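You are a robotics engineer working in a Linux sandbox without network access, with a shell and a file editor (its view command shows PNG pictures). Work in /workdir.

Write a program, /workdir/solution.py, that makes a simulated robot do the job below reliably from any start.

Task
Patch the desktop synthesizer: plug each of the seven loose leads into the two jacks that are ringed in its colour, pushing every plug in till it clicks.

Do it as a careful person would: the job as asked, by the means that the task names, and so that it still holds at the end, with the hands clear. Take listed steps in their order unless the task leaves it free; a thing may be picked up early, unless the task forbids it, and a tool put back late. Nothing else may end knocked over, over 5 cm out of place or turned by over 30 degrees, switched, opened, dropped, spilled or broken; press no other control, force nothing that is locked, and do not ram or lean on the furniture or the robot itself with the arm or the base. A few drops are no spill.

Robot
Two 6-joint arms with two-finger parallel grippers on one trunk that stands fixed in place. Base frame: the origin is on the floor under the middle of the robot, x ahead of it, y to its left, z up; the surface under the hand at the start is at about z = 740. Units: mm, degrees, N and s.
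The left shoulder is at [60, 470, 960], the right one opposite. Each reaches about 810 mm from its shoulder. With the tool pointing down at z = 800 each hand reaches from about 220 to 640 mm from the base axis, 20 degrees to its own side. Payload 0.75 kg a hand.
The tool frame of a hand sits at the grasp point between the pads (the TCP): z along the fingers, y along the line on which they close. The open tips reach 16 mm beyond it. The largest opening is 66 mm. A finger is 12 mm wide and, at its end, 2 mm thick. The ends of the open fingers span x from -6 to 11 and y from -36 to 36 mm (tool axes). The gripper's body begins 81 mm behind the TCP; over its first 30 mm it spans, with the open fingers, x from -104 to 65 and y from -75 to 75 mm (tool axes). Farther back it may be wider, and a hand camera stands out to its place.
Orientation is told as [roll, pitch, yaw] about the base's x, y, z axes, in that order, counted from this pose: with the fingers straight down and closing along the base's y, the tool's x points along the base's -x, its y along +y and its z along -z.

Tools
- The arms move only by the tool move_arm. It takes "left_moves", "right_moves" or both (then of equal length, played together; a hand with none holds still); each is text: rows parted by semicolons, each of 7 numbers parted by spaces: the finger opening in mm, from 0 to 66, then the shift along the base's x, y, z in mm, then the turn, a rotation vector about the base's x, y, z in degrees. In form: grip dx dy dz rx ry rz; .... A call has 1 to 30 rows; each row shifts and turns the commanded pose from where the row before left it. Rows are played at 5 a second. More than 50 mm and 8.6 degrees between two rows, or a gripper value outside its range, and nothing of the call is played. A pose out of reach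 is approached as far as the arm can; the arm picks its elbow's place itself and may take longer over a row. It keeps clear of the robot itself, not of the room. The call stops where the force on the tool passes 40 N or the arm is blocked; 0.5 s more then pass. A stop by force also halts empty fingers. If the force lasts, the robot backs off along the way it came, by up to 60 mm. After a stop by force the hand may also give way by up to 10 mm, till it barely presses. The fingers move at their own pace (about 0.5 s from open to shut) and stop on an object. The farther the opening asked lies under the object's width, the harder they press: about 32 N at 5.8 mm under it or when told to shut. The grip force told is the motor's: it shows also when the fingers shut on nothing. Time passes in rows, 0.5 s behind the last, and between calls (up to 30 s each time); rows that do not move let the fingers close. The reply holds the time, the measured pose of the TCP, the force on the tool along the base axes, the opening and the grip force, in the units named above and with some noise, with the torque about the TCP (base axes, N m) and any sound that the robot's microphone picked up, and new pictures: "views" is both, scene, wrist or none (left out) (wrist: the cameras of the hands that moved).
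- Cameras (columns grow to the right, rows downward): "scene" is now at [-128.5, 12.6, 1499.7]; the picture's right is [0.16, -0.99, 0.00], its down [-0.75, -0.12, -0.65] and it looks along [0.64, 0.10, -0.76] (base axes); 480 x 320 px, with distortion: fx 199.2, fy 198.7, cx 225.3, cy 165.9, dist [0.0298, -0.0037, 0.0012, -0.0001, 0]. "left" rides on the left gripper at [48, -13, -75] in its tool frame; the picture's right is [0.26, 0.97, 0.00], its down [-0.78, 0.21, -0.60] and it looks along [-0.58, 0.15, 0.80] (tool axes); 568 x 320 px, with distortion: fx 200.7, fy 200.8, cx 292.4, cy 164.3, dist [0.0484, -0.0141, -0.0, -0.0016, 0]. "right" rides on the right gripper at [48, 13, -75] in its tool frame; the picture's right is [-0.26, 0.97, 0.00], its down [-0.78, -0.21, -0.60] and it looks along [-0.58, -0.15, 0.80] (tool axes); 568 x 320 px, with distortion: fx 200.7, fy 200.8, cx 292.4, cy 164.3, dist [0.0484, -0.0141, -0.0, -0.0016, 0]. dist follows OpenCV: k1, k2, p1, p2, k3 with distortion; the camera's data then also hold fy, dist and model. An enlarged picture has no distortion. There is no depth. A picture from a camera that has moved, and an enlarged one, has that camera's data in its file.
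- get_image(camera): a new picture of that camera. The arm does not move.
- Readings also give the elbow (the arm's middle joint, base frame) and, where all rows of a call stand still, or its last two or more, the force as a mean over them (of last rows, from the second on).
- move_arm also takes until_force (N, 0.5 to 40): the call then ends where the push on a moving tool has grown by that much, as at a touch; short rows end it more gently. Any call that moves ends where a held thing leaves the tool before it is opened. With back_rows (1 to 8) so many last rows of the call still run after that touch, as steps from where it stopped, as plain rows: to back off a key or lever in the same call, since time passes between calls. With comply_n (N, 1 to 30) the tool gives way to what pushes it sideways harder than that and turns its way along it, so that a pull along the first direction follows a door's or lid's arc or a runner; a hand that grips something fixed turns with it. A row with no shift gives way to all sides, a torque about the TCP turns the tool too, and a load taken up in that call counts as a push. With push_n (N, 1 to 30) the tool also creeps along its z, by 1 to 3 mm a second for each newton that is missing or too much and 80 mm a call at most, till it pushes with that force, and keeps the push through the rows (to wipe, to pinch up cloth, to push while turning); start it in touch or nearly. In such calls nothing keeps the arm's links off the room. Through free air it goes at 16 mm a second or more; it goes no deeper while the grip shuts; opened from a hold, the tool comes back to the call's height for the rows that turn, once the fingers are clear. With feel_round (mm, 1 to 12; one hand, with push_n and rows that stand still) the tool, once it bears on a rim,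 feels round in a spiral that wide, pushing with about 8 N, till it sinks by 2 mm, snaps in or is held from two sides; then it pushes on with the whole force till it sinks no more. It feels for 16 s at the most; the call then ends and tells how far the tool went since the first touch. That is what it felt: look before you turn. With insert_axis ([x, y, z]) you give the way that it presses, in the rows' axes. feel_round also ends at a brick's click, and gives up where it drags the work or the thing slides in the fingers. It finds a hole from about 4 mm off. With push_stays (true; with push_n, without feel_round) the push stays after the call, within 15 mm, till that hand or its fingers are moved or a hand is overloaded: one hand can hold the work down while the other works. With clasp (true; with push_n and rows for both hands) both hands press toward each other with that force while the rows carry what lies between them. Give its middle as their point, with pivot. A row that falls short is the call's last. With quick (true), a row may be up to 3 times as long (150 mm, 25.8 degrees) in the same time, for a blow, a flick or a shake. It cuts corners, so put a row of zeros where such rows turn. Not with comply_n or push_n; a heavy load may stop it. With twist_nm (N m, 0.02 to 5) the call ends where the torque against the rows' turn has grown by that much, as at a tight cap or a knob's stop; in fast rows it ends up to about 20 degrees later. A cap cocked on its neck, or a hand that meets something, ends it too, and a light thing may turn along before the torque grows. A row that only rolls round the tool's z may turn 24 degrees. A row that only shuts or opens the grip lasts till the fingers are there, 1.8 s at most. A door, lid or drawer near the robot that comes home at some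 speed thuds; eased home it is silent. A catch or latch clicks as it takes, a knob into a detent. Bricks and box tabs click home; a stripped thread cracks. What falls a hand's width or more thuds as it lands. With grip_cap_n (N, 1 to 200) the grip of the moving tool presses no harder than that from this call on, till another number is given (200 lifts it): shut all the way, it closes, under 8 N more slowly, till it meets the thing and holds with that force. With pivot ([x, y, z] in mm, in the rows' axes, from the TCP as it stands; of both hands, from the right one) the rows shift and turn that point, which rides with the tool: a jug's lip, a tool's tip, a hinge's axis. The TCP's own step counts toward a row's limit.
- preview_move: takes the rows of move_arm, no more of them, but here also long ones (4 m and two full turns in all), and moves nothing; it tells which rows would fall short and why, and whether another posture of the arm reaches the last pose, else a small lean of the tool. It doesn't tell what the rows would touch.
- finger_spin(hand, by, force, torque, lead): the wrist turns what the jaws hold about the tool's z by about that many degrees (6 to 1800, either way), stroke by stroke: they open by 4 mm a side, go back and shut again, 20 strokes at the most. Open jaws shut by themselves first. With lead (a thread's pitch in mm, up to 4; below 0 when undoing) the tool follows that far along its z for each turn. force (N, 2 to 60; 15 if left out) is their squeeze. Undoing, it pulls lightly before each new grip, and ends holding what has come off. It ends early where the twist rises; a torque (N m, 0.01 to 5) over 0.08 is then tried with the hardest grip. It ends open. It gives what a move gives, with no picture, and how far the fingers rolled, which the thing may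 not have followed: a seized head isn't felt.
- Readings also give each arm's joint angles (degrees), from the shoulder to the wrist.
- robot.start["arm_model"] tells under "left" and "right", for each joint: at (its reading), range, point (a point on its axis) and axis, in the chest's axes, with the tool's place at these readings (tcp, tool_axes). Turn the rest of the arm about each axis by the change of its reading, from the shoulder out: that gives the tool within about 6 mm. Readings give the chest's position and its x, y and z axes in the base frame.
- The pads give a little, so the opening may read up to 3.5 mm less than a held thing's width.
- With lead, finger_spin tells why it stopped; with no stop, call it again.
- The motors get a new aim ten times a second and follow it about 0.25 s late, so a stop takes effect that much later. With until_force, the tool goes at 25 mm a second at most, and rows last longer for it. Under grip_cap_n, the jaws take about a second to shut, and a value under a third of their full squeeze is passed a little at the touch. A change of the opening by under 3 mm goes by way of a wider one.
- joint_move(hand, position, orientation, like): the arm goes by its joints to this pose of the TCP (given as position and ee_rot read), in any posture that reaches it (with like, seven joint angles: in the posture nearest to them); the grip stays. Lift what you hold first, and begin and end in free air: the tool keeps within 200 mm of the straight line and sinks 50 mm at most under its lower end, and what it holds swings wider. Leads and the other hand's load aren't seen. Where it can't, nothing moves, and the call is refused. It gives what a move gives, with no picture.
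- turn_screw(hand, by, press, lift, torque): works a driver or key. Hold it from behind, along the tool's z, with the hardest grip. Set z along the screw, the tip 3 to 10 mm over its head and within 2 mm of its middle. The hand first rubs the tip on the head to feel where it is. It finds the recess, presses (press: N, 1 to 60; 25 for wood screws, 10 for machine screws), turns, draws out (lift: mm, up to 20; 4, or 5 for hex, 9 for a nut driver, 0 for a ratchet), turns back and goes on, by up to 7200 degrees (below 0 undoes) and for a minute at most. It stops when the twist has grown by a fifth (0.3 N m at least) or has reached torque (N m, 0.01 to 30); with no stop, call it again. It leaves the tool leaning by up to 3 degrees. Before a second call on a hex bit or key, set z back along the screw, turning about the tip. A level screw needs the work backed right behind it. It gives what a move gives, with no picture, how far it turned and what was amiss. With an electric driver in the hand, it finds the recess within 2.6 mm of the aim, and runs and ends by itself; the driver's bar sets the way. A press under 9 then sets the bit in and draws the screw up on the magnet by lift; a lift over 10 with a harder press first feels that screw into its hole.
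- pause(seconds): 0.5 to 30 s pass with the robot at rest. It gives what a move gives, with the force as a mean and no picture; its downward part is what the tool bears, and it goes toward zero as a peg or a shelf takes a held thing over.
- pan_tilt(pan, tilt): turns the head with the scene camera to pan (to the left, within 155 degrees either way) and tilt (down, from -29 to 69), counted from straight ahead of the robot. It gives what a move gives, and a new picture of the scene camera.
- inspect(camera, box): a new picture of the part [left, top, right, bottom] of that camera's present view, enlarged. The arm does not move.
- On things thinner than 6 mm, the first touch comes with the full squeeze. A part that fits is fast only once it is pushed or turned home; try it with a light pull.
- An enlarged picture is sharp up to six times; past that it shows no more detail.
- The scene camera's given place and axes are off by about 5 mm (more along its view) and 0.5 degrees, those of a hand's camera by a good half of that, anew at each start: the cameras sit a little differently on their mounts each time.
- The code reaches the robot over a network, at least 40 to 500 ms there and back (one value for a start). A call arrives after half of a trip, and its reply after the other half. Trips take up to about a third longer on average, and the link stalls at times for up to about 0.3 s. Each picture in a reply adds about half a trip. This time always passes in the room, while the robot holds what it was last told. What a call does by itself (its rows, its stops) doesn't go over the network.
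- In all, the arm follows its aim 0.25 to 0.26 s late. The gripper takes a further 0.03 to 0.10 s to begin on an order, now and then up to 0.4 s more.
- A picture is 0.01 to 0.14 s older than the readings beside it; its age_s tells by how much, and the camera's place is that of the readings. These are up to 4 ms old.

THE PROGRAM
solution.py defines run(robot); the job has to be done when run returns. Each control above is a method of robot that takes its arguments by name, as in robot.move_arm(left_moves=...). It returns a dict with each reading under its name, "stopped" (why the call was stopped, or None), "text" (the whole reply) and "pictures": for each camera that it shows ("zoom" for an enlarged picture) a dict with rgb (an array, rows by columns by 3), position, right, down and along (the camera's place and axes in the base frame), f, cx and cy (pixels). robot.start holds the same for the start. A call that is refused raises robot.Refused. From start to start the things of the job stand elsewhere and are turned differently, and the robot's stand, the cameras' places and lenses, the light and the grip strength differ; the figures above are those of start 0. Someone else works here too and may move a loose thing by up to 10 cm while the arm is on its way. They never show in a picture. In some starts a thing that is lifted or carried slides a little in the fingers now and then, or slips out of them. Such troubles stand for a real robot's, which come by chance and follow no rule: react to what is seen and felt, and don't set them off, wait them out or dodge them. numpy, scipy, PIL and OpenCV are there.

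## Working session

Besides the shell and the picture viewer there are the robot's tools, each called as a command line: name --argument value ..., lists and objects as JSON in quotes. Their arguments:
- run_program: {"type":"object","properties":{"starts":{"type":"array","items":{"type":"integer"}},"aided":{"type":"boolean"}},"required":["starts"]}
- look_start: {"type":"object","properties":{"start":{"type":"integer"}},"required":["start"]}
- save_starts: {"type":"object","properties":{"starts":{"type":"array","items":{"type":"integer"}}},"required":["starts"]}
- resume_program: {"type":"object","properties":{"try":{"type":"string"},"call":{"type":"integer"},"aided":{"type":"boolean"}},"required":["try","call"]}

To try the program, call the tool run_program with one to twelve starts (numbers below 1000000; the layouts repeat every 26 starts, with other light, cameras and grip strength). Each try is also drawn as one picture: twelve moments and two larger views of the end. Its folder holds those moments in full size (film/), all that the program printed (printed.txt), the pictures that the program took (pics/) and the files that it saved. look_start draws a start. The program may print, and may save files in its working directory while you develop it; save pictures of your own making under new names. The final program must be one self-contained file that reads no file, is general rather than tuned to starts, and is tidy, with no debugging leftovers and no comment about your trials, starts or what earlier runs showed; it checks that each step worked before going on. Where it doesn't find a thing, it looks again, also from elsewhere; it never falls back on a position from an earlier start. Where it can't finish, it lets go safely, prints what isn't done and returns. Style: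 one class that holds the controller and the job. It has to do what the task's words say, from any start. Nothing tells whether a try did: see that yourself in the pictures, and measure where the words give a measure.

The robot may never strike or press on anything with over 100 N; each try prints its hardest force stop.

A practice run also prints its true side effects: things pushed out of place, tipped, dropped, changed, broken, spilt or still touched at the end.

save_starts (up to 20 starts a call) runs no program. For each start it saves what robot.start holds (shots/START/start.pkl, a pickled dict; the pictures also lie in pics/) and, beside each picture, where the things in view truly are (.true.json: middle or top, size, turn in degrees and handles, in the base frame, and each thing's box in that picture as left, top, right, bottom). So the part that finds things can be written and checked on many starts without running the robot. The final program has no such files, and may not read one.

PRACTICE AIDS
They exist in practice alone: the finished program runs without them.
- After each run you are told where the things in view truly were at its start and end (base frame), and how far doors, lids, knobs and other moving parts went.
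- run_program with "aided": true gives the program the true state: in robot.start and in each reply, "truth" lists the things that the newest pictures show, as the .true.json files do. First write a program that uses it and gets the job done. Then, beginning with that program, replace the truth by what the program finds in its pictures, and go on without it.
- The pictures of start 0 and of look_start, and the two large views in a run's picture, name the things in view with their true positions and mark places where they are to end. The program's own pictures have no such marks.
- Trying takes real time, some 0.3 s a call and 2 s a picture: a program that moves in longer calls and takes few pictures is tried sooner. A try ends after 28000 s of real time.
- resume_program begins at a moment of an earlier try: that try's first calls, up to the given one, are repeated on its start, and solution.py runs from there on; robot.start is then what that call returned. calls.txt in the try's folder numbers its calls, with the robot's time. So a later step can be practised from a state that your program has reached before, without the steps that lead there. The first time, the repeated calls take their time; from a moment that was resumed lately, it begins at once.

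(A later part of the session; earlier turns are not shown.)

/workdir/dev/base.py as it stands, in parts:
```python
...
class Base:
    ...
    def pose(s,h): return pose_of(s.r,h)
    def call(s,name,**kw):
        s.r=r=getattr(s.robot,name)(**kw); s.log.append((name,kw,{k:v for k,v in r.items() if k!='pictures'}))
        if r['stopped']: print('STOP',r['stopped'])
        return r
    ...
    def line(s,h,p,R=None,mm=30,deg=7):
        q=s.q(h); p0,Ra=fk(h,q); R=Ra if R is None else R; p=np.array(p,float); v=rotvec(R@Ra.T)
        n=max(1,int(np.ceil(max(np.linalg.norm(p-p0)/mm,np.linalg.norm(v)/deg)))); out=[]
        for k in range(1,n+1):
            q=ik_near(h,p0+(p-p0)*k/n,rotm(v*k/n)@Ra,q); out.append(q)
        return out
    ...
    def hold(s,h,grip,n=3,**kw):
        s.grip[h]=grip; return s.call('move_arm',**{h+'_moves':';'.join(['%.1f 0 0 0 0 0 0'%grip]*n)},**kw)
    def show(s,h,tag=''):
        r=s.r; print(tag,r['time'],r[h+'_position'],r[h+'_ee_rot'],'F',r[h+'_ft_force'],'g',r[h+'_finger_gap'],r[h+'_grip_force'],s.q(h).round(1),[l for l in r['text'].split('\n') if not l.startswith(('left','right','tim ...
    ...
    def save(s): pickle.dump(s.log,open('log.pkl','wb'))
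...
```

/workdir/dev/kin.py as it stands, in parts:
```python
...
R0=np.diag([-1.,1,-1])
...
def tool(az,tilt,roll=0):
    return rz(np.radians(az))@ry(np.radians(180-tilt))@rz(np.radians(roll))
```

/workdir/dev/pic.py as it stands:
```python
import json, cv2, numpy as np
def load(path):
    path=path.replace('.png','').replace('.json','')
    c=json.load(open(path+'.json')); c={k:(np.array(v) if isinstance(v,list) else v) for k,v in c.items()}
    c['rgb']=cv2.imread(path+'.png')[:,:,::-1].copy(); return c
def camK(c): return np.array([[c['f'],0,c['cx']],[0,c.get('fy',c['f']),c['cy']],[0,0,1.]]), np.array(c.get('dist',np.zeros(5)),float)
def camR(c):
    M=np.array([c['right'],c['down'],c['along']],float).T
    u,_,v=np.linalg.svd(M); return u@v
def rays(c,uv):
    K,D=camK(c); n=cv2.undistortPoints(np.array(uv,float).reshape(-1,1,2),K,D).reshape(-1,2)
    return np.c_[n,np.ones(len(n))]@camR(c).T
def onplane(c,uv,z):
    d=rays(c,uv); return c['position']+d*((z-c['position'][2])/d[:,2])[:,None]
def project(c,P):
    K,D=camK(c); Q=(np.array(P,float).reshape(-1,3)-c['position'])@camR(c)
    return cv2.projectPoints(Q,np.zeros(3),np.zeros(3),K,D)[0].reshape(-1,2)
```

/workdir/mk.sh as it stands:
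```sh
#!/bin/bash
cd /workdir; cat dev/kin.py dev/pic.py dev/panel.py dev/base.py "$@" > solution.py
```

View /workdir/tmp/a.png

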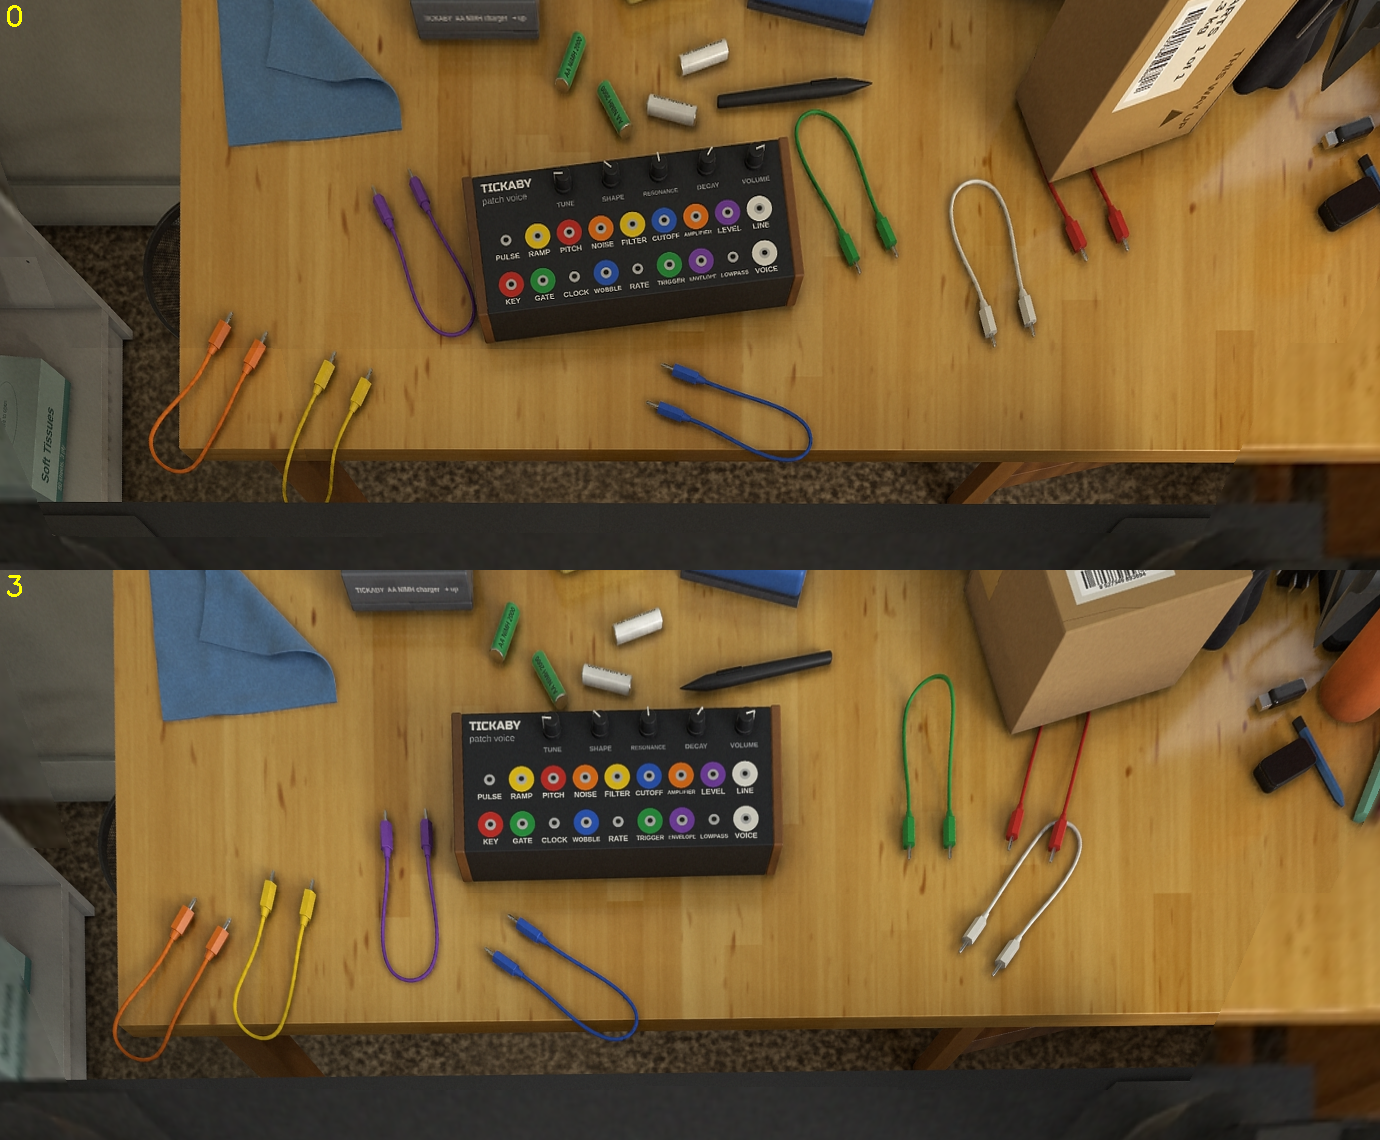

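View /workdir/tmp/b.png

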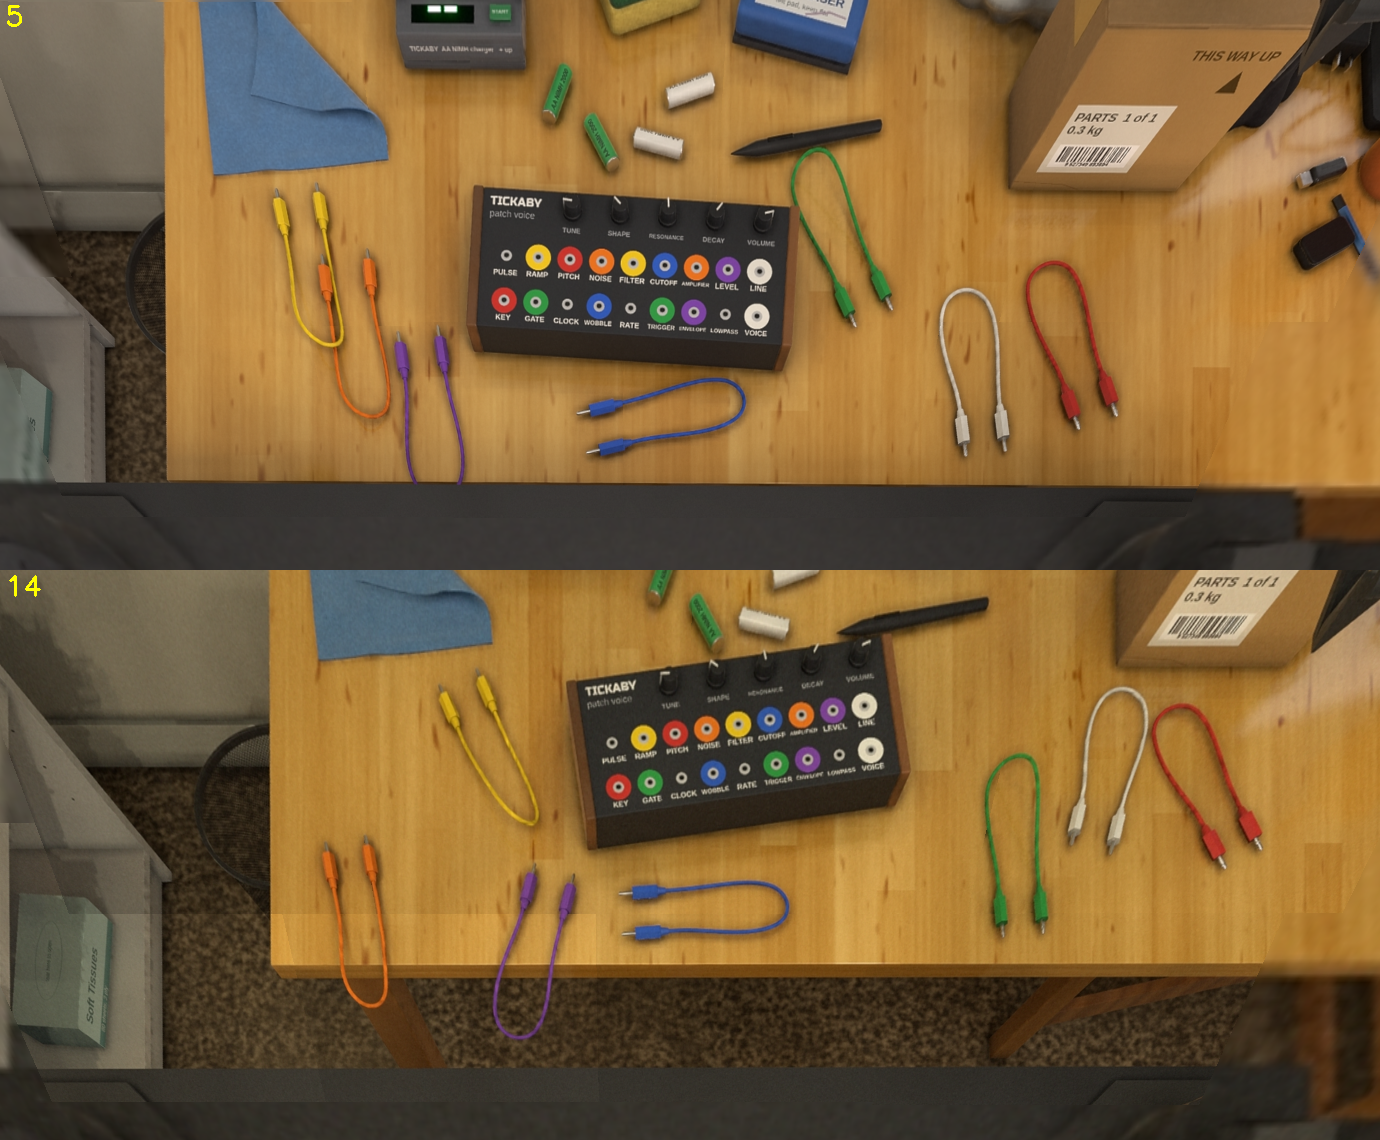

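```bash
cd /workdir; mkdir -p src; cat > src/a_math.py <<'EOF'
import itertools

import cv2
import numpy as np
from scipy.optimize import least_squares
from scipy.spatial.transform import Rotation

HANDS = ('left', 'right')
SHOULDER = {'left': np.array([60., 470., 960.]), 'right': np.array([60., -470., 960.])}
TOOL_DOWN = np.diag([-1., 1., -1.])
UPPER_ARM, UPPER_ARM_ANGLE = np.hypot(300, 59.55), np.degrees(np.arctan2(59.55, 300))
FOREARM, HAND_LENGTH = 300., 199.7
TABLE = 740.
UP = np.array([0., 0., 1.])

PANEL_HEIGHT = 43.
JACKS = np.array([[-21. + 42 * row, 120. - 30 * col, 0.] for row in (0, 1) for col in range(9)])
RING = 12.


def turn(axis, degrees):
    """Rotation matrices about the x (0), y (1) or z (2) axis."""
    a = np.radians(degrees)
    R = np.zeros(np.shape(a) + (3, 3))
    i, j = (axis + 1) % 3, (axis + 2) % 3
    R[..., axis, axis] = 1
    R[..., i, i] = R[..., j, j] = np.cos(a)
    R[..., j, i] = np.sin(a)
    R[..., i, j] = -np.sin(a)
    return R


def rotvec(R):
    return np.degrees(Rotation.from_matrix(R).as_rotvec())


def rotmat(vector):
    return Rotation.from_rotvec(np.radians(vector)).as_matrix()


def wrap(degrees):
    return (np.asarray(degrees) + 180) % 360 - 180


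def norm(v):
    return np.linalg.norm(v, axis=-1)


def heading(degrees):
    return turn(2, degrees)[..., 0]


def bearing(v):
    return np.degrees(np.arctan2(v[..., 1], v[..., 0]))


def ramp(x, low, high):
    return np.clip((x - low) / (high - low), 0, 1)


def circle(radius, count):
    return radius * heading(np.arange(count) * 360 / count)


def camera_axes(picture):
    u, _, v = np.linalg.svd(np.array([picture['right'], picture['down'], picture['along']], float).T)
    return u @ v


def pixels(picture, Q):
    """Pixel coordinates of points given in the camera's frame."""
    depth = np.maximum(Q[..., 2], 1)
    x, y = Q[..., 0] / depth, Q[..., 1] / depth
    if 'dist' in picture:
        k1, k2, p1, p2, k3 = picture['dist']
        r = np.minimum(x * x + y * y, 3.2)
        g = 1 + r * (k1 + r * (k2 + r * k3))
        x, y = x * g + 2 * p1 * x * y + p2 * (r + 2 * x * x), y * g + p1 * (r + 2 * y * y) + 2 * p2 * x * y
    return np.stack([picture['cx'] + picture['f'] * x, picture['cy'] + picture.get('fy', picture['f']) * y], -1)


def project(picture, P):
    return pixels(picture, (P - picture['position']) @ camera_axes(picture))


def in_view(picture, uv):
    return ((uv >= 0) & (uv <= np.array(picture['rgb'].shape[1::-1]) - 1)).all(-1)


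def sample(image, uv):
    """Bilinear values of an image at pixel coordinates; zero outside."""
    flat = uv.reshape(-1, uv.shape[-2], 2).astype(np.float32)
    return cv2.remap(image, flat, None, cv2.INTER_LINEAR).reshape(uv.shape[:-1] + image.shape[2:])


def plan_grid(low, high, step, z):
    """Points of a level plane, rows along x and columns along y."""
    X, Y = np.meshgrid(np.arange(low[0], high[0], step), np.arange(low[1], high[1], step), indexing='ij')
    return np.stack([X, Y, np.full_like(X, z)], -1)


def plan_view(pictures, P):
    """What the pictures show at these points; later pictures cover earlier ones."""
    view = np.zeros(P.shape, np.float32)
    for picture in pictures:
        uv = project(picture, P)
        seen = in_view(picture, uv)
        view[seen] = sample(picture['rgb'], uv)[seen]
    return view
EOF
cat > tools/t_panel.py <<'EOF'
import sys,pickle,time,json,glob
exec(open('src/a_math.py').read())
np.set_printoptions(precision=2,suppress=True,linewidth=200)
def find_grid(pictures):
    step=2.
    P=plan_grid((250,-450),(750,450),step,TABLE+PANEL_HEIGHT)
    bright=np.log(plan_view(pictures,P).max(2)+20)
    r=np.hypot(*np.mgrid[-9:10,-9:10])*step
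    inner=(r<RING-1); outer=(r>RING+1)&(r<RING+5)
    blob=np.clip(cv2.filter2D(bright,-1,inner/inner.sum()-outer/outer.sum()),-1,0.5)
    best=(-1,)
    H,W=blob.shape; pad=np.pad(blob,70)
    for yaw in np.arange(-45,45.1,1.5):
        s=sum(pad[70+i:70+i+H,70+j:70+j+W] for i,j,_ in np.round(JACKS@turn(2,yaw).T/step).astype(int))
        k=np.unravel_index(s.argmax(),s.shape)
        if s[k]>best[0]: best=(s[k],P[k],yaw)
    return best
if __name__=='__main__':
  for s in range(26):
    S=pickle.load(open(f'shots/{s}/start.pkl','rb')); t=time.time()
    print(s,find_grid([S['pictures']['scene']]),end=' ')
    try:
        S=pickle.load(open(f'runs/015_start{s}/survey.pkl','rb'))
        print('|',find_grid([S['scene']]),find_grid([S['scene']]+S['tiles']),round(time.time()-t,2))
    except FileNotFoundError: print()
EOF
python3 tools/t_panel.py | sed 's/np.float[0-9]*//g; s/array//g'
```

```text
0 ((7.4662595), ([448., -12., 783.]), (6.0)) | ((7.60204), ([448., -12., 783.]), (7.5)) ((7.65986), ([446., -14., 783.]), (7.5)) 0.21
1 ((7.6422563), ([436., -46., 783.]), (-1.5)) 
2 ((7.6422215), ([470.,   4., 783.]), (1.5)) 
3 ((7.7803745), ([466.,   6., 783.]), (1.5)) | ((7.5402236), ([464.,   4., 783.]), (1.5)) ((7.7879), ([464.,   2., 783.]), (1.5)) 0.22
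4 ((7.147482), ([460., -76., 783.]), (-6.0)) | ((6.9920607), ([460., -78., 783.]), (-6.0)) ((7.8659267), ([460., -80., 783.]), (-6.0)) 0.19
5 ((7.539485), ([410., -14., 783.]), (-4.5)) | ((7.4419174), ([410., -10., 783.]), (-3.0)) ((7.7473106), ([410., -12., 783.]), (-4.5)) 0.2
6 ((7.153835), ([ 474., -116.,  783.]), (0.0)) 
7 ((7.3080745), ([ 448., -120.,  783.]), (6.0)) | ((7.1860566), ([ 448., -118.,  783.]), (4.5)) ((7.7691193), ([ 448., -120.,  783.]), (4.5)) 0.2
8 ((7.734187), ([466., -54., 783.]), (9.0)) 
9 ((7.1931586), ([452., -12., 783.]), (-6.0)) | ((7.182576), ([452., -14., 783.]), (-4.5)) ((7.707507), ([452., -16., 783.]), (-6.0)) 0.19
10 ((7.054907), ([430., 108., 783.]), (-1.5)) 
11 ((7.8481436), ([410.,  38., 783.]), (3.0)) | ((7.7199836), ([412.,  40., 783.]), (3.0)) ((7.6618776), ([410.,  40., 783.]), (3.0)) 0.18
12 ((7.6857915), ([406., -12., 783.]), (-9.0)) 
13 ((7.228278), ([502., -94., 783.]), (-3.0)) 
14 ((6.178267), ([ 512., -114.,  783.]), (9.0)) | ((6.257253), ([ 512., -114.,  783.]), (9.0)) ((7.7801614), ([ 514., -114.,  783.]), (9.0)) 0.2
15 ((7.4124475), ([386.,  28., 783.]), (4.5)) 
16 ((7.310349), ([494., -26., 783.]), (-1.5)) 
17 ((7.375702), ([506.,  -2., 783.]), (-6.0)) 
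18 ((6.824929), ([450.,   0., 783.]), (4.5)) | ((6.8081512), ([450.,   0., 783.]), (4.5)) ((7.7846727), ([452.,   0., 783.]), (4.5)) 0.19
19 ((7.1364617), ([ 352., -108.,  783.]), (-4.5)) 
20 ((7.261406), ([ 468., -110.,  783.]), (-1.5)) 
21 ((7.6292863), ([448., -62., 783.]), (3.0)) 
22 ((7.05484), ([402.,  32., 783.]), (9.0)) | ((7.0387807), ([404.,  32., 783.]), (9.0)) ((7.706731), ([404.,  30., 783.]), (7.5)) 0.2
23 ((7.3210225), ([388., -14., 783.]), (4.5)) 
24 ((7.645988), ([466., 114., 783.]), (-4.5)) 
25 ((7.267121), ([462., -76., 783.]), (4.5)) 
```

```bash
cd /workdir; cat > tools/t2.py <<'EOF'
import sys,pickle,time,json,glob
exec(open('src/a_math.py').read())
ims=[]
for s in (19,15,23,17):
    S=pickle.load(open(f'shots/{s}/start.pkl','rb'))
    P=plan_grid((120,-700),(680,600),2.,742)
    m=plan_view([S['pictures']['scene']],P)[::-1,::-1,::-1].astype(np.uint8).copy()
    for x in (200,300,400): cv2.line(m,(0,(678-x)//2),(20,(678-x)//2),(0,255,255),1)
    cv2.putText(m,str(s),(5,25),0,0.9,(0,255,255),2); ims.append(m)
cv2.imwrite('tmp/a.png',np.vstack([np.hstack(ims[:2]),np.hstack(ims[2:])]))
for s in range(26):
    T=json.load(open(f'shots/{s}/pics/000_scene.true.json'))
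    T=T if isinstance(T,list) else T.get('things',T)
    d={}
    for t in T:
        if 'plug' in t['name']: d.setdefault(t['name'].split()[0][0],[]).append(tuple(int(v) for v in t['centre'][:2]))
    if s in (19,15,23,17,13,24,10): print(s,d)
EOF
python3 tools/t2.py
```

```text
10 {'r': [(359, -385), (352, -345)], 'y': [(536, 346), (537, 306)], 'g': [(453, -175), (455, -136)], 'b': [(353, 126)], 'p': [(463, 374), (450, 326)], 'o': [(455, 510)]}
13 {'r': [(546, -541), (533, -503)], 'y': [(589, 258), (596, 218)], 'g': [(480, -329), (503, -296)], 'b': [(367, -138), (406, -129)], 'p': [(483, 130), (502, 95)], 'o': [(485, 322)]}
15 {'r': [(328, -447), (334, -408)], 'y': [(474, 254), (470, 214)], 'g': [(417, -242), (401, -206)], 'b': [(258, 29), (298, 34)], 'p': [(368, 288), (369, 248)]}
17 {'r': [(430, -485), (439, -446)], 'y': [(444, 254)], 'g': [(468, -270), (489, -235)], 'b': [(353, -41), (392, -35)], 'p': [(559, 228), (549, 189)]}
19 {'r': [(324, -620), (312, -581)], 'y': [(433, 160), (439, 120)], 'g': [(370, -349), (372, -309)], 'b': [(250, -19)], 'p': [(321, 123), (305, 86)], 'o': [(402, 288)]}
23 {'r': [(368, -475), (363, -435)], 'y': [(336, 358), (332, 318)], 'g': [(354, -282), (356, -242)], 'p': [(473, 303), (473, 263)], 'o': [(375, 457), (362, 419)]}
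24 {'r': [(383, -420), (389, -381)], 'y': [(540, 388)], 'g': [(324, -195), (326, -155)], 'b': [(321, 56), (360, 46)], 'p': [(436, 329), (456, 295)], 'o': [(385, 476)]}
```

View /workdir/tmp/a.png

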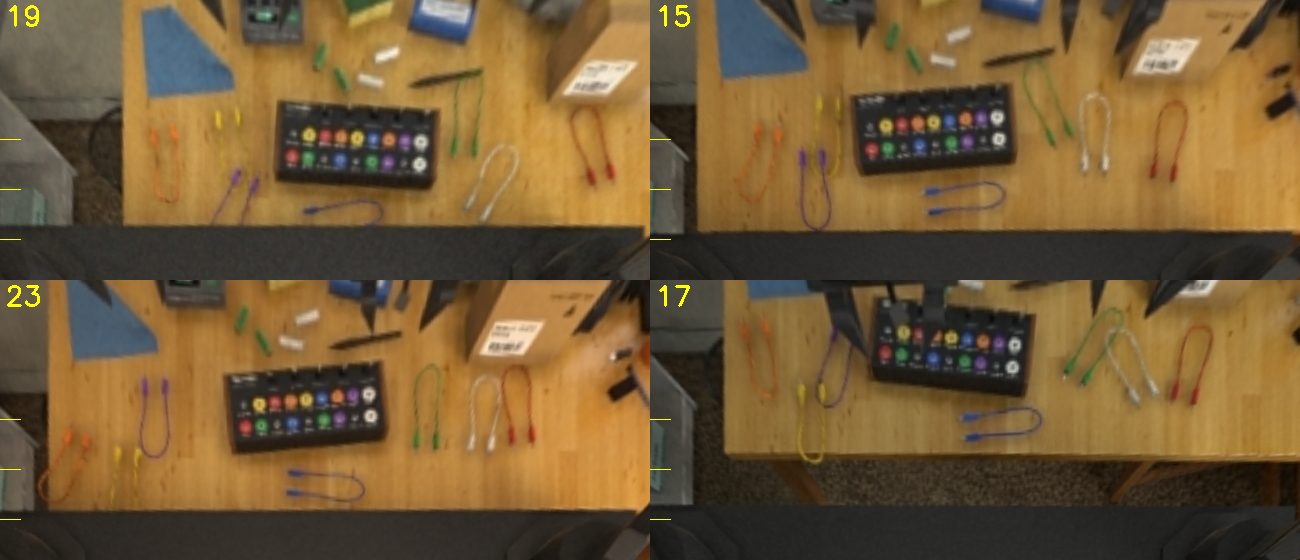

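```bash
cd /workdir; cat > dev/e10.py <<'EOF'
def run(robot):
    b=Base(robot)
    def jm(h,p,R):
        e=Rot.from_matrix(R@R0).as_euler('xyz',degrees=True)
        b.call('joint_move',hand=h,position=list(map(float,p)),orientation=e.tolist()); b.show(h)
    jm('right',[360,-470,1040],tool(0,10,0))
    c=b.call('pan_tilt',pan=0,tilt=52)['pictures']['scene']
    out=[]
    def shot():
        p,R=b.pose('left'); u,v=project(c,p-R[:,2]*70)[0]
        z=robot.inspect(camera='scene',box=[int(u-72),int(v-48),int(u+72),int(v+48)])['pictures']['zoom']
        out.append((z,p,R,b.r['left_finger_gap']))
    b.hold('left',20,3)
    # tool pointing to -y, level; tool x along / across the line of sight
    for roll in (38,-52,128):
        jm('left',[330,-60,960],tool(-90,90,roll)); shot()
    jm('left',[330,100,960],tool(-90,30,0))
    for x in (300,260,240,220):
        for d in (-90,):
            R=tool(d,40,180); p=np.array([x,100,753.])
            p0,Ra=b.pose('left')
            v=rotvec(R@Ra.T)
            r=robot.preview_move(left_moves='20 %f %f %f %f %f %f'%(*(p-p0),*v)); print(x,r['text'])
    jm('left',[300,200,900],tool(180,25,180)); b.hold('left',66,3,views='wrist'); out.append(b.r['pictures']['left'])
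    pickle.dump(out,open('hand.pkl','wb')); b.save()
EOF
./mk.sh dev/e10.py
```

```text
(no output)
```

run_program --starts '[19]'

```text
start 19: the program ran to its end; ended at 25 s after 16 calls; force stops 0; side effects: none; picture: runs/016_start19/film.png
truly, at the start (base frame, mm): red bay lead middle [402.0, -575.0, 744.0]; red jack plug middle [324.0, -620.0, 745.0], turned 160.0 degrees; red jack plug middle [312.0, -581.0, 745.0], turned 173.0 degrees; yellow bay lead middle [349.0, 127.0, 743.0]; yellow jack plug middle [433.0, 160.0, 745.0], turned -10.0 degrees; yellow jack plug middle [439.0, 120.0, 745.0], turned -6.0 degrees; green bay lead middle [458.0, -333.0, 750.0]; green jack plug middle [370.0, -349.0, 745.0], turned 151.0 degrees; green jack plug middle [372.0, -309.0, 745.0], turned 155.0 degrees; blue bay lead middle [243.0, -109.0, 744.0]; blue jack plug middle [250.0, -19.0, 745.0], turned 74.0 degrees; purple bay lead middle [233.0, 140.0, 743.0]; purple jack plug middle [321.0, 123.0, 745.0], turned -46.0 degrees; purple jack plug middle [305.0, 86.0, 745.0], turned -34.0 degrees; orange bay lead middle [318.0, 258.0, 751.0]; orange jack plug middle [402.0, 288.0, 745.0], turned -19.0 degrees
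truly, at the end (base frame, mm): red bay lead middle [402.0, -575.0, 744.0]; red jack plug middle [324.0, -620.0, 745.0], turned 160.0 degrees; red jack plug middle [312.0, -581.0, 745.0], turned 173.0 degrees; yellow bay lead middle [349.0, 127.0, 743.0]; yellow jack plug middle [433.0, 160.0, 745.0], turned -10.0 degrees; yellow jack plug middle [439.0, 120.0, 745.0], turned -6.0 degrees; green bay lead middle [458.0, -333.0, 750.0]; green jack plug middle [370.0, -349.0, 745.0], turned 151.0 degrees; green jack plug middle [372.0, -309.0, 745.0], turned 155.0 degrees; blue bay lead middle [243.0, -109.0, 744.0]; blue jack plug middle [250.0, -19.0, 745.0], turned 74.0 degrees; purple bay lead middle [233.0, 140.0, 743.0]; purple jack plug middle [321.0, 123.0, 745.0], turned -46.0 degrees; purple jack plug middle [305.0, 86.0, 745.0], turned -34.0 degrees; orange bay lead middle [318.0, 258.0, 751.0]; orange jack plug middle [402.0, 288.0, 745.0], turned -19.0 degrees
```

```bash
cd /workdir; cat runs/016_start19/out.txt | cut -c1-400; cat > tools/t3.py <<'EOF'
import sys,pickle
exec(open('src/a_math.py').read())
O=pickle.load(open('runs/016_start19/hand.pkl','rb'))
ims=[]
for k,(z,p,R,g) in enumerate(O[:3]):
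    ax=1 if k!=1 else 0
    a,zz=np.meshgrid(np.arange(-120,120,0.5),np.arange(-230,30,0.5),indexing='ij')
    Q=np.zeros(a.shape+(3,)); Q[...,ax]=a; Q[...,2]=zz
    m=plan_view([z],p+Q@R.T); m=(255*(np.clip(m/110,0,1))**0.8).astype(np.uint8)[:,:,::-1].copy()
    for v in range(-100,101,20): cv2.line(m,(0,(v+120)*2),(12,(v+120)*2),(0,255,255),1); cv2.putText(m,str(v),(14,(v+120)*2+4),0,0.35,(0,255,255))
    for v in range(-220,21,20): cv2.line(m,((v+230)*2,0),((v+230)*2,12),(0,255,255),1); cv2.putText(m,str(v),((v+230)*2-12,24),0,0.35,(0,255,255))
    ims.append(m)
w=np.zeros_like(ims[0]); im=cv2.resize(O[3]['rgb'][:,:,::-1],(520,293)); w[:293]=im
cv2.imwrite('tmp/a.png',np.vstack([np.hstack(ims[:2]),np.hstack([ims[2],w])]))
EOF
python3 tools/t3.py
```

```text
 1.6 [360.8, -468.1, 1034.5] [0.0, -8.6, -0.1] F [6.1, 1.3, 2.6] g 65.9 0.1 [  0.4 -16.3 112.6  -0.   75.2   0.4] []
 8.1 [326.8, -61.4, 953.5] [89.1, -51.7, -179.8] F [0.0, -0.2, 2.8] g 19.8 0.0 [ -51.    34.7  101.7 -131.    57.4 -173. ] []
 12.8 [327.8, -60.3, 950.4] [-88.7, -37.0, -0.8] F [0.2, -1.0, 1.4] g 19.8 0.0 [ -50.9   34.8  102.  -131.2   57.    96. ] []
 16.4 [327.9, -60.0, 950.1] [88.7, 38.1, 179.1] F [0.0, -0.8, 1.0] g 19.8 0.1 [ -50.9   34.8  102.  -131.2   57.1  -82.8] []
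 19.7 [326.5, 99.8, 946.1] [-1.9, -28.6, -89.0] F [4.2, -5.3, -2.3] g 19.8 0.1 [-45.3  10.4 103.8 -28.   49.2  59.6] []
300 every row is in reach
260 every row is in reach
240 left hand would fall short: row 1 (row 1: the arm would meet the robot's body; short by 13.0 mm and 11.0 degrees; no clear posture reaches the last pose from here; it does with the tool turned by [-10.0, 9.0, -7.0] degrees about the base axes)
220 left hand would fall short: row 1 (row 1: the arm would meet the robot's body; short by 30.0 mm and 24.0 degrees; no clear posture reaches the last pose from here; it does with the tool turned by [-21.0, 17.0, -13.0] degrees about the base axes)
 22.8 [295.2, 201.9, 894.5] [0.7, 25.7, -0.3] F [-6.5, 4.7, -0.4] g 19.8 0.0 [-40.1  20.2  99.2 -15.8  81.8 -34.4] []
```

View /workdir/tmp/a.png

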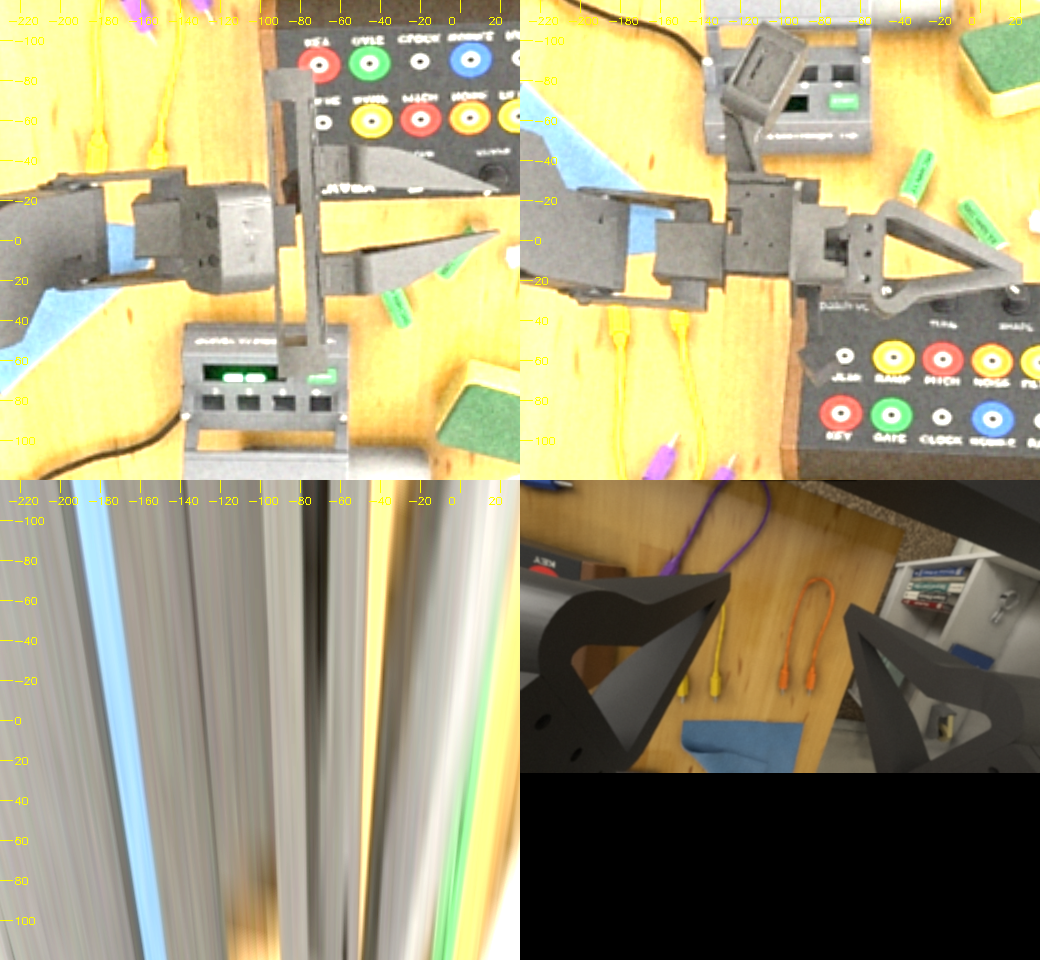

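```bash
cd /workdir; cat > src/b_kin.py <<'EOF'


def forward(hand, q):
    """Tool position and axes for joint angles (waist, shoulder, elbow, forearm roll, pitch, roll)."""
    R = turn(2, q[..., 0])
    p = SHOULDER[hand] + (R @ turn(1, q[..., 1] + UPPER_ARM_ANGLE))[..., 2] * UPPER_ARM
    R = R @ turn(1, q[..., 1] + q[..., 2])
    p = p + R[..., 2] * FOREARM
    R = R @ turn(2, q[..., 3]) @ turn(1, q[..., 4]) @ turn(2, q[..., 5])
    return p + R[..., 2] * HAND_LENGTH, R


def inverse(hand, p, R):
    """Joint angles with the elbow up and a positive wrist pitch; the arm is straight where out of reach."""
    w = p - R[..., 2] * HAND_LENGTH - SHOULDER[hand]
    bend = np.arccos(np.clip((norm(w) ** 2 - UPPER_ARM ** 2 - FOREARM ** 2) / (2 * UPPER_ARM * FOREARM), -1, 1))
    lean = np.arctan2(norm(w[..., :2]), w[..., 2]) - np.arctan2(FOREARM * np.sin(bend), UPPER_ARM + FOREARM * np.cos(bend))
    bend, lean = np.degrees(bend), np.degrees(lean)
    M = np.swapaxes(turn(2, bearing(w)) @ turn(1, lean + bend), -1, -2) @ R
    return np.stack([bearing(w), lean - UPPER_ARM_ANGLE, bend + UPPER_ARM_ANGLE, bearing(M[..., 2]),
                     np.degrees(np.arccos(np.clip(M[..., 2, 2], -1, 1))),
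                     np.degrees(np.arctan2(M[..., 2, 1], -M[..., 2, 0]))], -1)


def tool_axes(azimuth, tilt, roll):
    """Fingers lean by tilt from straight down toward azimuth; at roll 0 the hand camera is underneath."""
    return turn(2, azimuth) @ turn(1, 180 - np.asarray(tilt)) @ turn(2, roll)
EOF
cat > tools/t_sag.py <<'EOF'
import sys,pickle,glob
exec(open('src/a_math.py').read()); exec(open('src/b_kin.py').read())
np.set_printoptions(precision=2,suppress=True,linewidth=200)
def near(h,p,R,q):
    a=inverse(h,p,R); b=a.copy(); b[3]+=180; b[4]*=-1; b[5]+=180
    return min([q+wrap(x-q) for x in (a,b)],key=lambda x:np.abs(x-q).sum())
def J(r,h): return np.array(r[h+'_joint angles'])[[0,1,3,4,5,6]]*([-1,1,1,-1,1,-1] if h=='left' else 1)
D=[]
for f in sorted(glob.glob('runs/*/log.pkl')):
    L=pickle.load(open(f,'rb')); aim={}; prev={}
    for n,k,r in L:
        for h in HANDS:
            if h+'_position' not in r: continue
            q=J(r,h); hit=False; qs=[]
            if n=='joint_move' and k['hand']==h:
                aim[h]=(np.array(k['position'],float),Rotation.from_euler('xyz',k['orientation'],degrees=True).as_matrix()@TOOL_DOWN); hit=True
            elif n=='move_arm' and h+'_moves' in k and h in aim:
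                p,R=aim[h]
                for row in k[h+'_moves'].split(';'):
                    v=np.array(row.split(),float); qs.append(near(h,p,R,q)); p=p+v[1:4]; R=rotmat(v[4:])@R
                aim[h]=(p,R); hit=True
                if r['stopped'] or 'push_n' in k: del aim[h]; hit=False
            if hit and h in prev:
                qc=near(h,*aim[h],q); last=qc-qs[-1] if qs else qc*0
                D.append((f,h,n,q,qc-q,q-prev[h],last,forward(h,q)[0]))
            prev[h]=q
print(len(D)); pickle.dump(D,open('tmp/sag.pkl','wb'))
def feats(h,q):
    a=np.radians(q); e=UPPER_ARM*np.sin(a[1]+np.radians(UPPER_ARM_ANGLE)); fo=FOREARM*np.sin(a[1]+a[2])
    R=turn(2,q[0])@turn(1,q[1]+q[2]); Rw=R@turn(2,q[3]); z=forward(h,q)[1][:,2]; t=np.cross(z*200,-UP)
    return e,fo,t@R[:,1],t@R[:,2],t@Rw[:,1]
for j,cols in enumerate([[],[0,1,2],[1,2],[3],[4],[]]):
    A=[];y=[]
    for f,h,n,q,d,mv,last,p in D:
        if abs(mv[j])>0.7 and p[2]>820 and abs(q[4])>15 and (last[j]*mv[j]>=0):
            F=feats(h,q); A.append([np.sign(mv[j]),1]+[F[c]/100 for c in cols]); y.append(d[j])
    A=np.array(A);y=np.array(y); o=least_squares(lambda x:A@x-y,np.zeros(A.shape[1]),loss='soft_l1',f_scale=0.1)
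    print(j,len(y),o.x.round(3),'res',np.percentile(np.abs(o.fun),[50,80,95]))
print('waist')
for f,h,n,q,d,mv,last,p in D:
    if abs(mv[0])>0.7 and p[2]>820: print((n[0],round(float(abs(mv[0])),1),round(float(last[0]*np.sign(mv[0])),1),round(float(d[0]*np.sign(mv[0])),2)),end=' ')
EOF
python3 tools/t_sag.py
```

```text
Traceback (most recent call last):
  File "/workdir/tools/t_sag.py", line 11, in <module>
    for n,k,r in L:
        ^^^^^
ValueError: too many values to unpack (expected 3)
```

```bash
cd /workdir; sed -i 's/    for n,k,r in L:/    if len(L[0])!=3 or not isinstance(L[0][0],str): print("skip",f); continue\n    for n,k,r in L:/' tools/t_sag.py; python3 tools/t_sag.py
```

```text
skip runs/006_start0/log.pkl
skip runs/007_start0/log.pkl
skip runs/008_start0/log.pkl
skip runs/009_start0/log.pkl
16
0 13 [ 0.33 -0.04] res [0.04 0.11 0.19]
1 13 [ -5.35  99.09  -4.75 -35.08  -7.36] res [0.04 0.06 0.1 ]
2 13 [ 10.85  49.76 -18.88 -13.96] res [0.06 0.1  0.19]
3 3 [ 0.07 -0.06 -0.13] res [0. 0. 0.]
4 13 [ 0.17 -0.13 -0.14] res [0.07 0.15 0.21]
5 15 [0.42 0.03] res [0.06 0.21 0.4 ]
waist
('j', 41.6, 0.0, 0.4) ('j', 51.6, 0.0, 0.4) ('j', 30.7, 0.0, 0.4) ('j', 50.3, 0.0, 0.4) ('j', 51.9, -0.0, 0.5) ('j', 51.7, -0.0, 0.1) ('j', 13.8, -0.0, 0.5) ('j', 40.5, 0.0, 0.3) ('j', 20.3, 0.0, 0.3) ('j', 50.1, 0.0, 0.3) ('j', 3.8, -0.0, 0.26) ('j', 5.6, -0.0, 0.28) ('j', 5.2, -0.0, 0.33) 
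```

```bash
cd /workdir; cat > dev/e11.py <<'EOF'
import sys,pickle
def run(robot):
    sys.stdout=open('out.txt','w',buffering=1)
    rng=np.random.default_rng(int(robot.start['left_position'][0])); D=[]
    FR=np.array([.3,.62,.38,.15,.12,.12])
    def J(r,h): return np.array(r[h+'_joint angles'])[[0,1,3,4,5,6]]*([-1,1,1,-1,1,-1] if h=='left' else 1)
    def jm(h,q):
        p,R=forward(h,q); j=np.insert(q*([-1,1,1,-1,1,-1] if h=='left' else 1),2,0)
        return robot.joint_move(hand=h,position=p.tolist(),orientation=Rotation.from_matrix(R@TOOL_DOWN).as_euler('xyz',degrees=True).tolist(),like=j.tolist())
    for h in HANDS: jm(h,inverse(h,np.array([360,SHOULDER[h][1],1040.]),tool_axes(0,10,0)))
    for h,sg in zip(HANDS,(1,-1)):
        for k in range(7):
            while True:
                p=np.array([rng.uniform(280,540),sg*rng.uniform(-100,300),940]); R=tool_axes(-sg*rng.uniform(10,110),rng.uniform(0,48),rng.choice([0,180]))
                q=inverse(h,p,R)
                if 30<q[2] and 18<q[4]<100 and abs(q[3])<150 and abs(q[5])<150: break
            r=jm(h,q); aim=forward(h,q); D.append((h,'j',q,J(r,h),J(r,h)*0,0))
            side=np.zeros(6); last=J(r,h)
            for step in ([0,0,-50],[*rng.normal(0,8,2),-25],[*rng.normal(0,3,2),-8],[*rng.normal(0,2,2),-4],[*rng.normal(0,3,2),0]):
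                q0=J(r,h); p0,R0=forward(h,q0); n=int(np.ceil(norm(np.array(step))/25))+1; rows=[]
                for t in np.sin(np.arange(1,n+1)/n*np.pi/2):
                    q=inverse(h,p0+np.array(step)*t,R0); m=np.abs(q-last)>0.03; side=np.where(m,np.sign(q-last),side); last=np.where(m,q,last)
                    qc=q+side*FR+[0,-1.0,-.4,0,0,0]; pc,Rc=forward(h,qc)
                    rows.append('20 %.4f %.4f %.4f %.4f %.4f %.4f'%(*(pc-aim[0]),*rotvec(Rc@aim[1].T))); aim=(pc,Rc)
                r=robot.move_arm(**{h+'_moves':';'.join(rows)}); last=J(r,h)
                D.append((h,'m',qc,J(r,h),J(r,h)-q0,np.array(r[h+'_position'])-p0-step))
                if r['stopped']: print(r['stopped'])
        jm(h,inverse(h,np.array([360,SHOULDER[h][1],1040.]),tool_axes(0,10,0)))
    pickle.dump(D,open('cal.pkl','wb'))
EOF
cat src/a_math.py src/b_kin.py dev/e11.py > solution.py
```

```text
(no output)
```

run_program --starts '[2,6]'

```text
start 2: the program ran to its end; ended at 145 s after 88 calls; force stops 0; side effects: none; picture: runs/017_start2/film.png
truly, at the start (base frame, mm): red bay lead middle [447.0, -423.0, 744.0]; red jack plug middle [362.0, -452.0, 745.0], turned 149.0 degrees; red jack plug middle [358.0, -412.0, 745.0], turned 162.0 degrees; yellow bay lead middle [282.0, 311.0, 747.0]; yellow jack plug middle [363.0, 351.0, 745.0], turned -24.0 degrees; yellow jack plug middle [372.0, 312.0, 745.0], turned -39.0 degrees; green bay lead middle [444.0, -195.0, 750.0]; green jack plug middle [355.0, -186.0, 745.0], turned 128.0 degrees; green jack plug middle [368.0, -148.0, 745.0], turned 130.0 degrees; blue bay lead middle [383.0, -6.0, 744.0]; blue jack plug middle [332.0, 68.0, 745.0], turned 74.0 degrees; blue jack plug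 middle [369.0, 83.0, 745.0], turned 88.0 degrees; purple bay lead middle [395.0, 217.0, 743.0]; purple jack plug middle [470.0, 267.0, 745.0], turned -1.0 degrees; purple jack plug middle [484.0, 230.0, 745.0], turned 11.0 degrees; orange bay lead middle [385.0, 349.0, 744.0]
truly, at the end (base frame, mm): red bay lead middle [447.0, -423.0, 744.0]; red jack plug middle [362.0, -452.0, 745.0], turned 149.0 degrees; red jack plug middle [358.0, -412.0, 745.0], turned 162.0 degrees; yellow bay lead middle [282.0, 311.0, 747.0]; yellow jack plug middle [363.0, 351.0, 745.0], turned -24.0 degrees; yellow jack plug middle [372.0, 312.0, 745.0], turned -39.0 degrees; green bay lead middle [444.0, -195.0, 750.0]; green jack plug middle [355.0, -186.0, 745.0], turned 128.0 degrees; green jack plug middle [368.0, -148.0, 745.0], turned 130.0 degrees; blue bay lead middle [383.0, -6.0, 744.0]; blue jack plug middle [332.0, 68.0, 745.0], turned 74.0 degrees; blue jack plug middle [369.0, 83.0, 745.0], turned 88.0 degrees; purple bay lead middle [395.0, 217.0, 743.0]; purple jack plug middle [470.0, 267.0, 745.0], turned -1.0 degrees; purple jack plug middle [484.0, 230.0, 745.0], turned 11.0 degrees; orange bay lead middle [385.0, 349.0, 744.0]

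start 6: the program ran to its end; ended at 120 s after 88 calls; force stops 0; side effects: none; picture: runs/017_start6/film.png
truly, at the start (base frame, mm): red bay lead middle [469.0, -499.0, 744.0]; red jack plug middle [396.0, -550.0, 745.0], turned 166.0 degrees; red jack plug middle [380.0, -514.0, 745.0], turned -178.0 degrees; yellow bay lead middle [486.0, 223.0, 750.0]; yellow jack plug middle [575.0, 236.0, 745.0], turned -38.0 degrees; yellow jack plug middle [571.0, 197.0, 745.0], turned -36.0 degrees; green bay lead middle [474.0, -322.0, 750.0]; green jack plug middle [394.0, -363.0, 745.0], turned 162.0 degrees; green jack plug middle [385.0, -325.0, 745.0], turned 163.0 degrees; blue bay lead middle [372.0, -152.0, 744.0]; blue jack plug middle [351.0, -65.0, 745.0], turned 53.0 degrees; blue jack plug middle [391.0, -64.0, 745.0], turned 67.0 degrees; purple bay lead middle [469.0, 108.0, 743.0]; purple jack plug middle [558.0, 114.0, 745.0], turned -31.0 degrees; purple jack plug middle [553.0, 74.0, 745.0], turned -19.0 degrees; orange bay lead middle [455.0, 287.0, 751.0]
truly, at the end (base frame, mm): red bay lead middle [469.0, -499.0, 744.0]; red jack plug middle [396.0, -550.0, 745.0], turned 166.0 degrees; red jack plug middle [380.0, -514.0, 745.0], turned -178.0 degrees; yellow bay lead middle [486.0, 223.0, 750.0]; yellow jack plug middle [575.0, 236.0, 745.0], turned -38.0 degrees; yellow jack plug middle [571.0, 197.0, 745.0], turned -36.0 degrees; green bay lead middle [474.0, -322.0, 750.0]; green jack plug middle [394.0, -363.0, 745.0], turned 162.0 degrees; green jack plug middle [385.0, -325.0, 745.0], turned 163.0 degrees; blue bay lead middle [372.0, -152.0, 744.0]; blue jack plug middle [351.0, -65.0, 745.0], turned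 53.0 degrees; blue jack plug middle [391.0, -64.0, 745.0], turned 67.0 degrees; purple bay lead middle [469.0, 108.0, 743.0]; purple jack plug middle [558.0, 114.0, 745.0], turned -31.0 degrees; purple jack plug middle [553.0, 74.0, 745.0], turned -19.0 degrees; orange bay lead middle [455.0, 287.0, 751.0]
```

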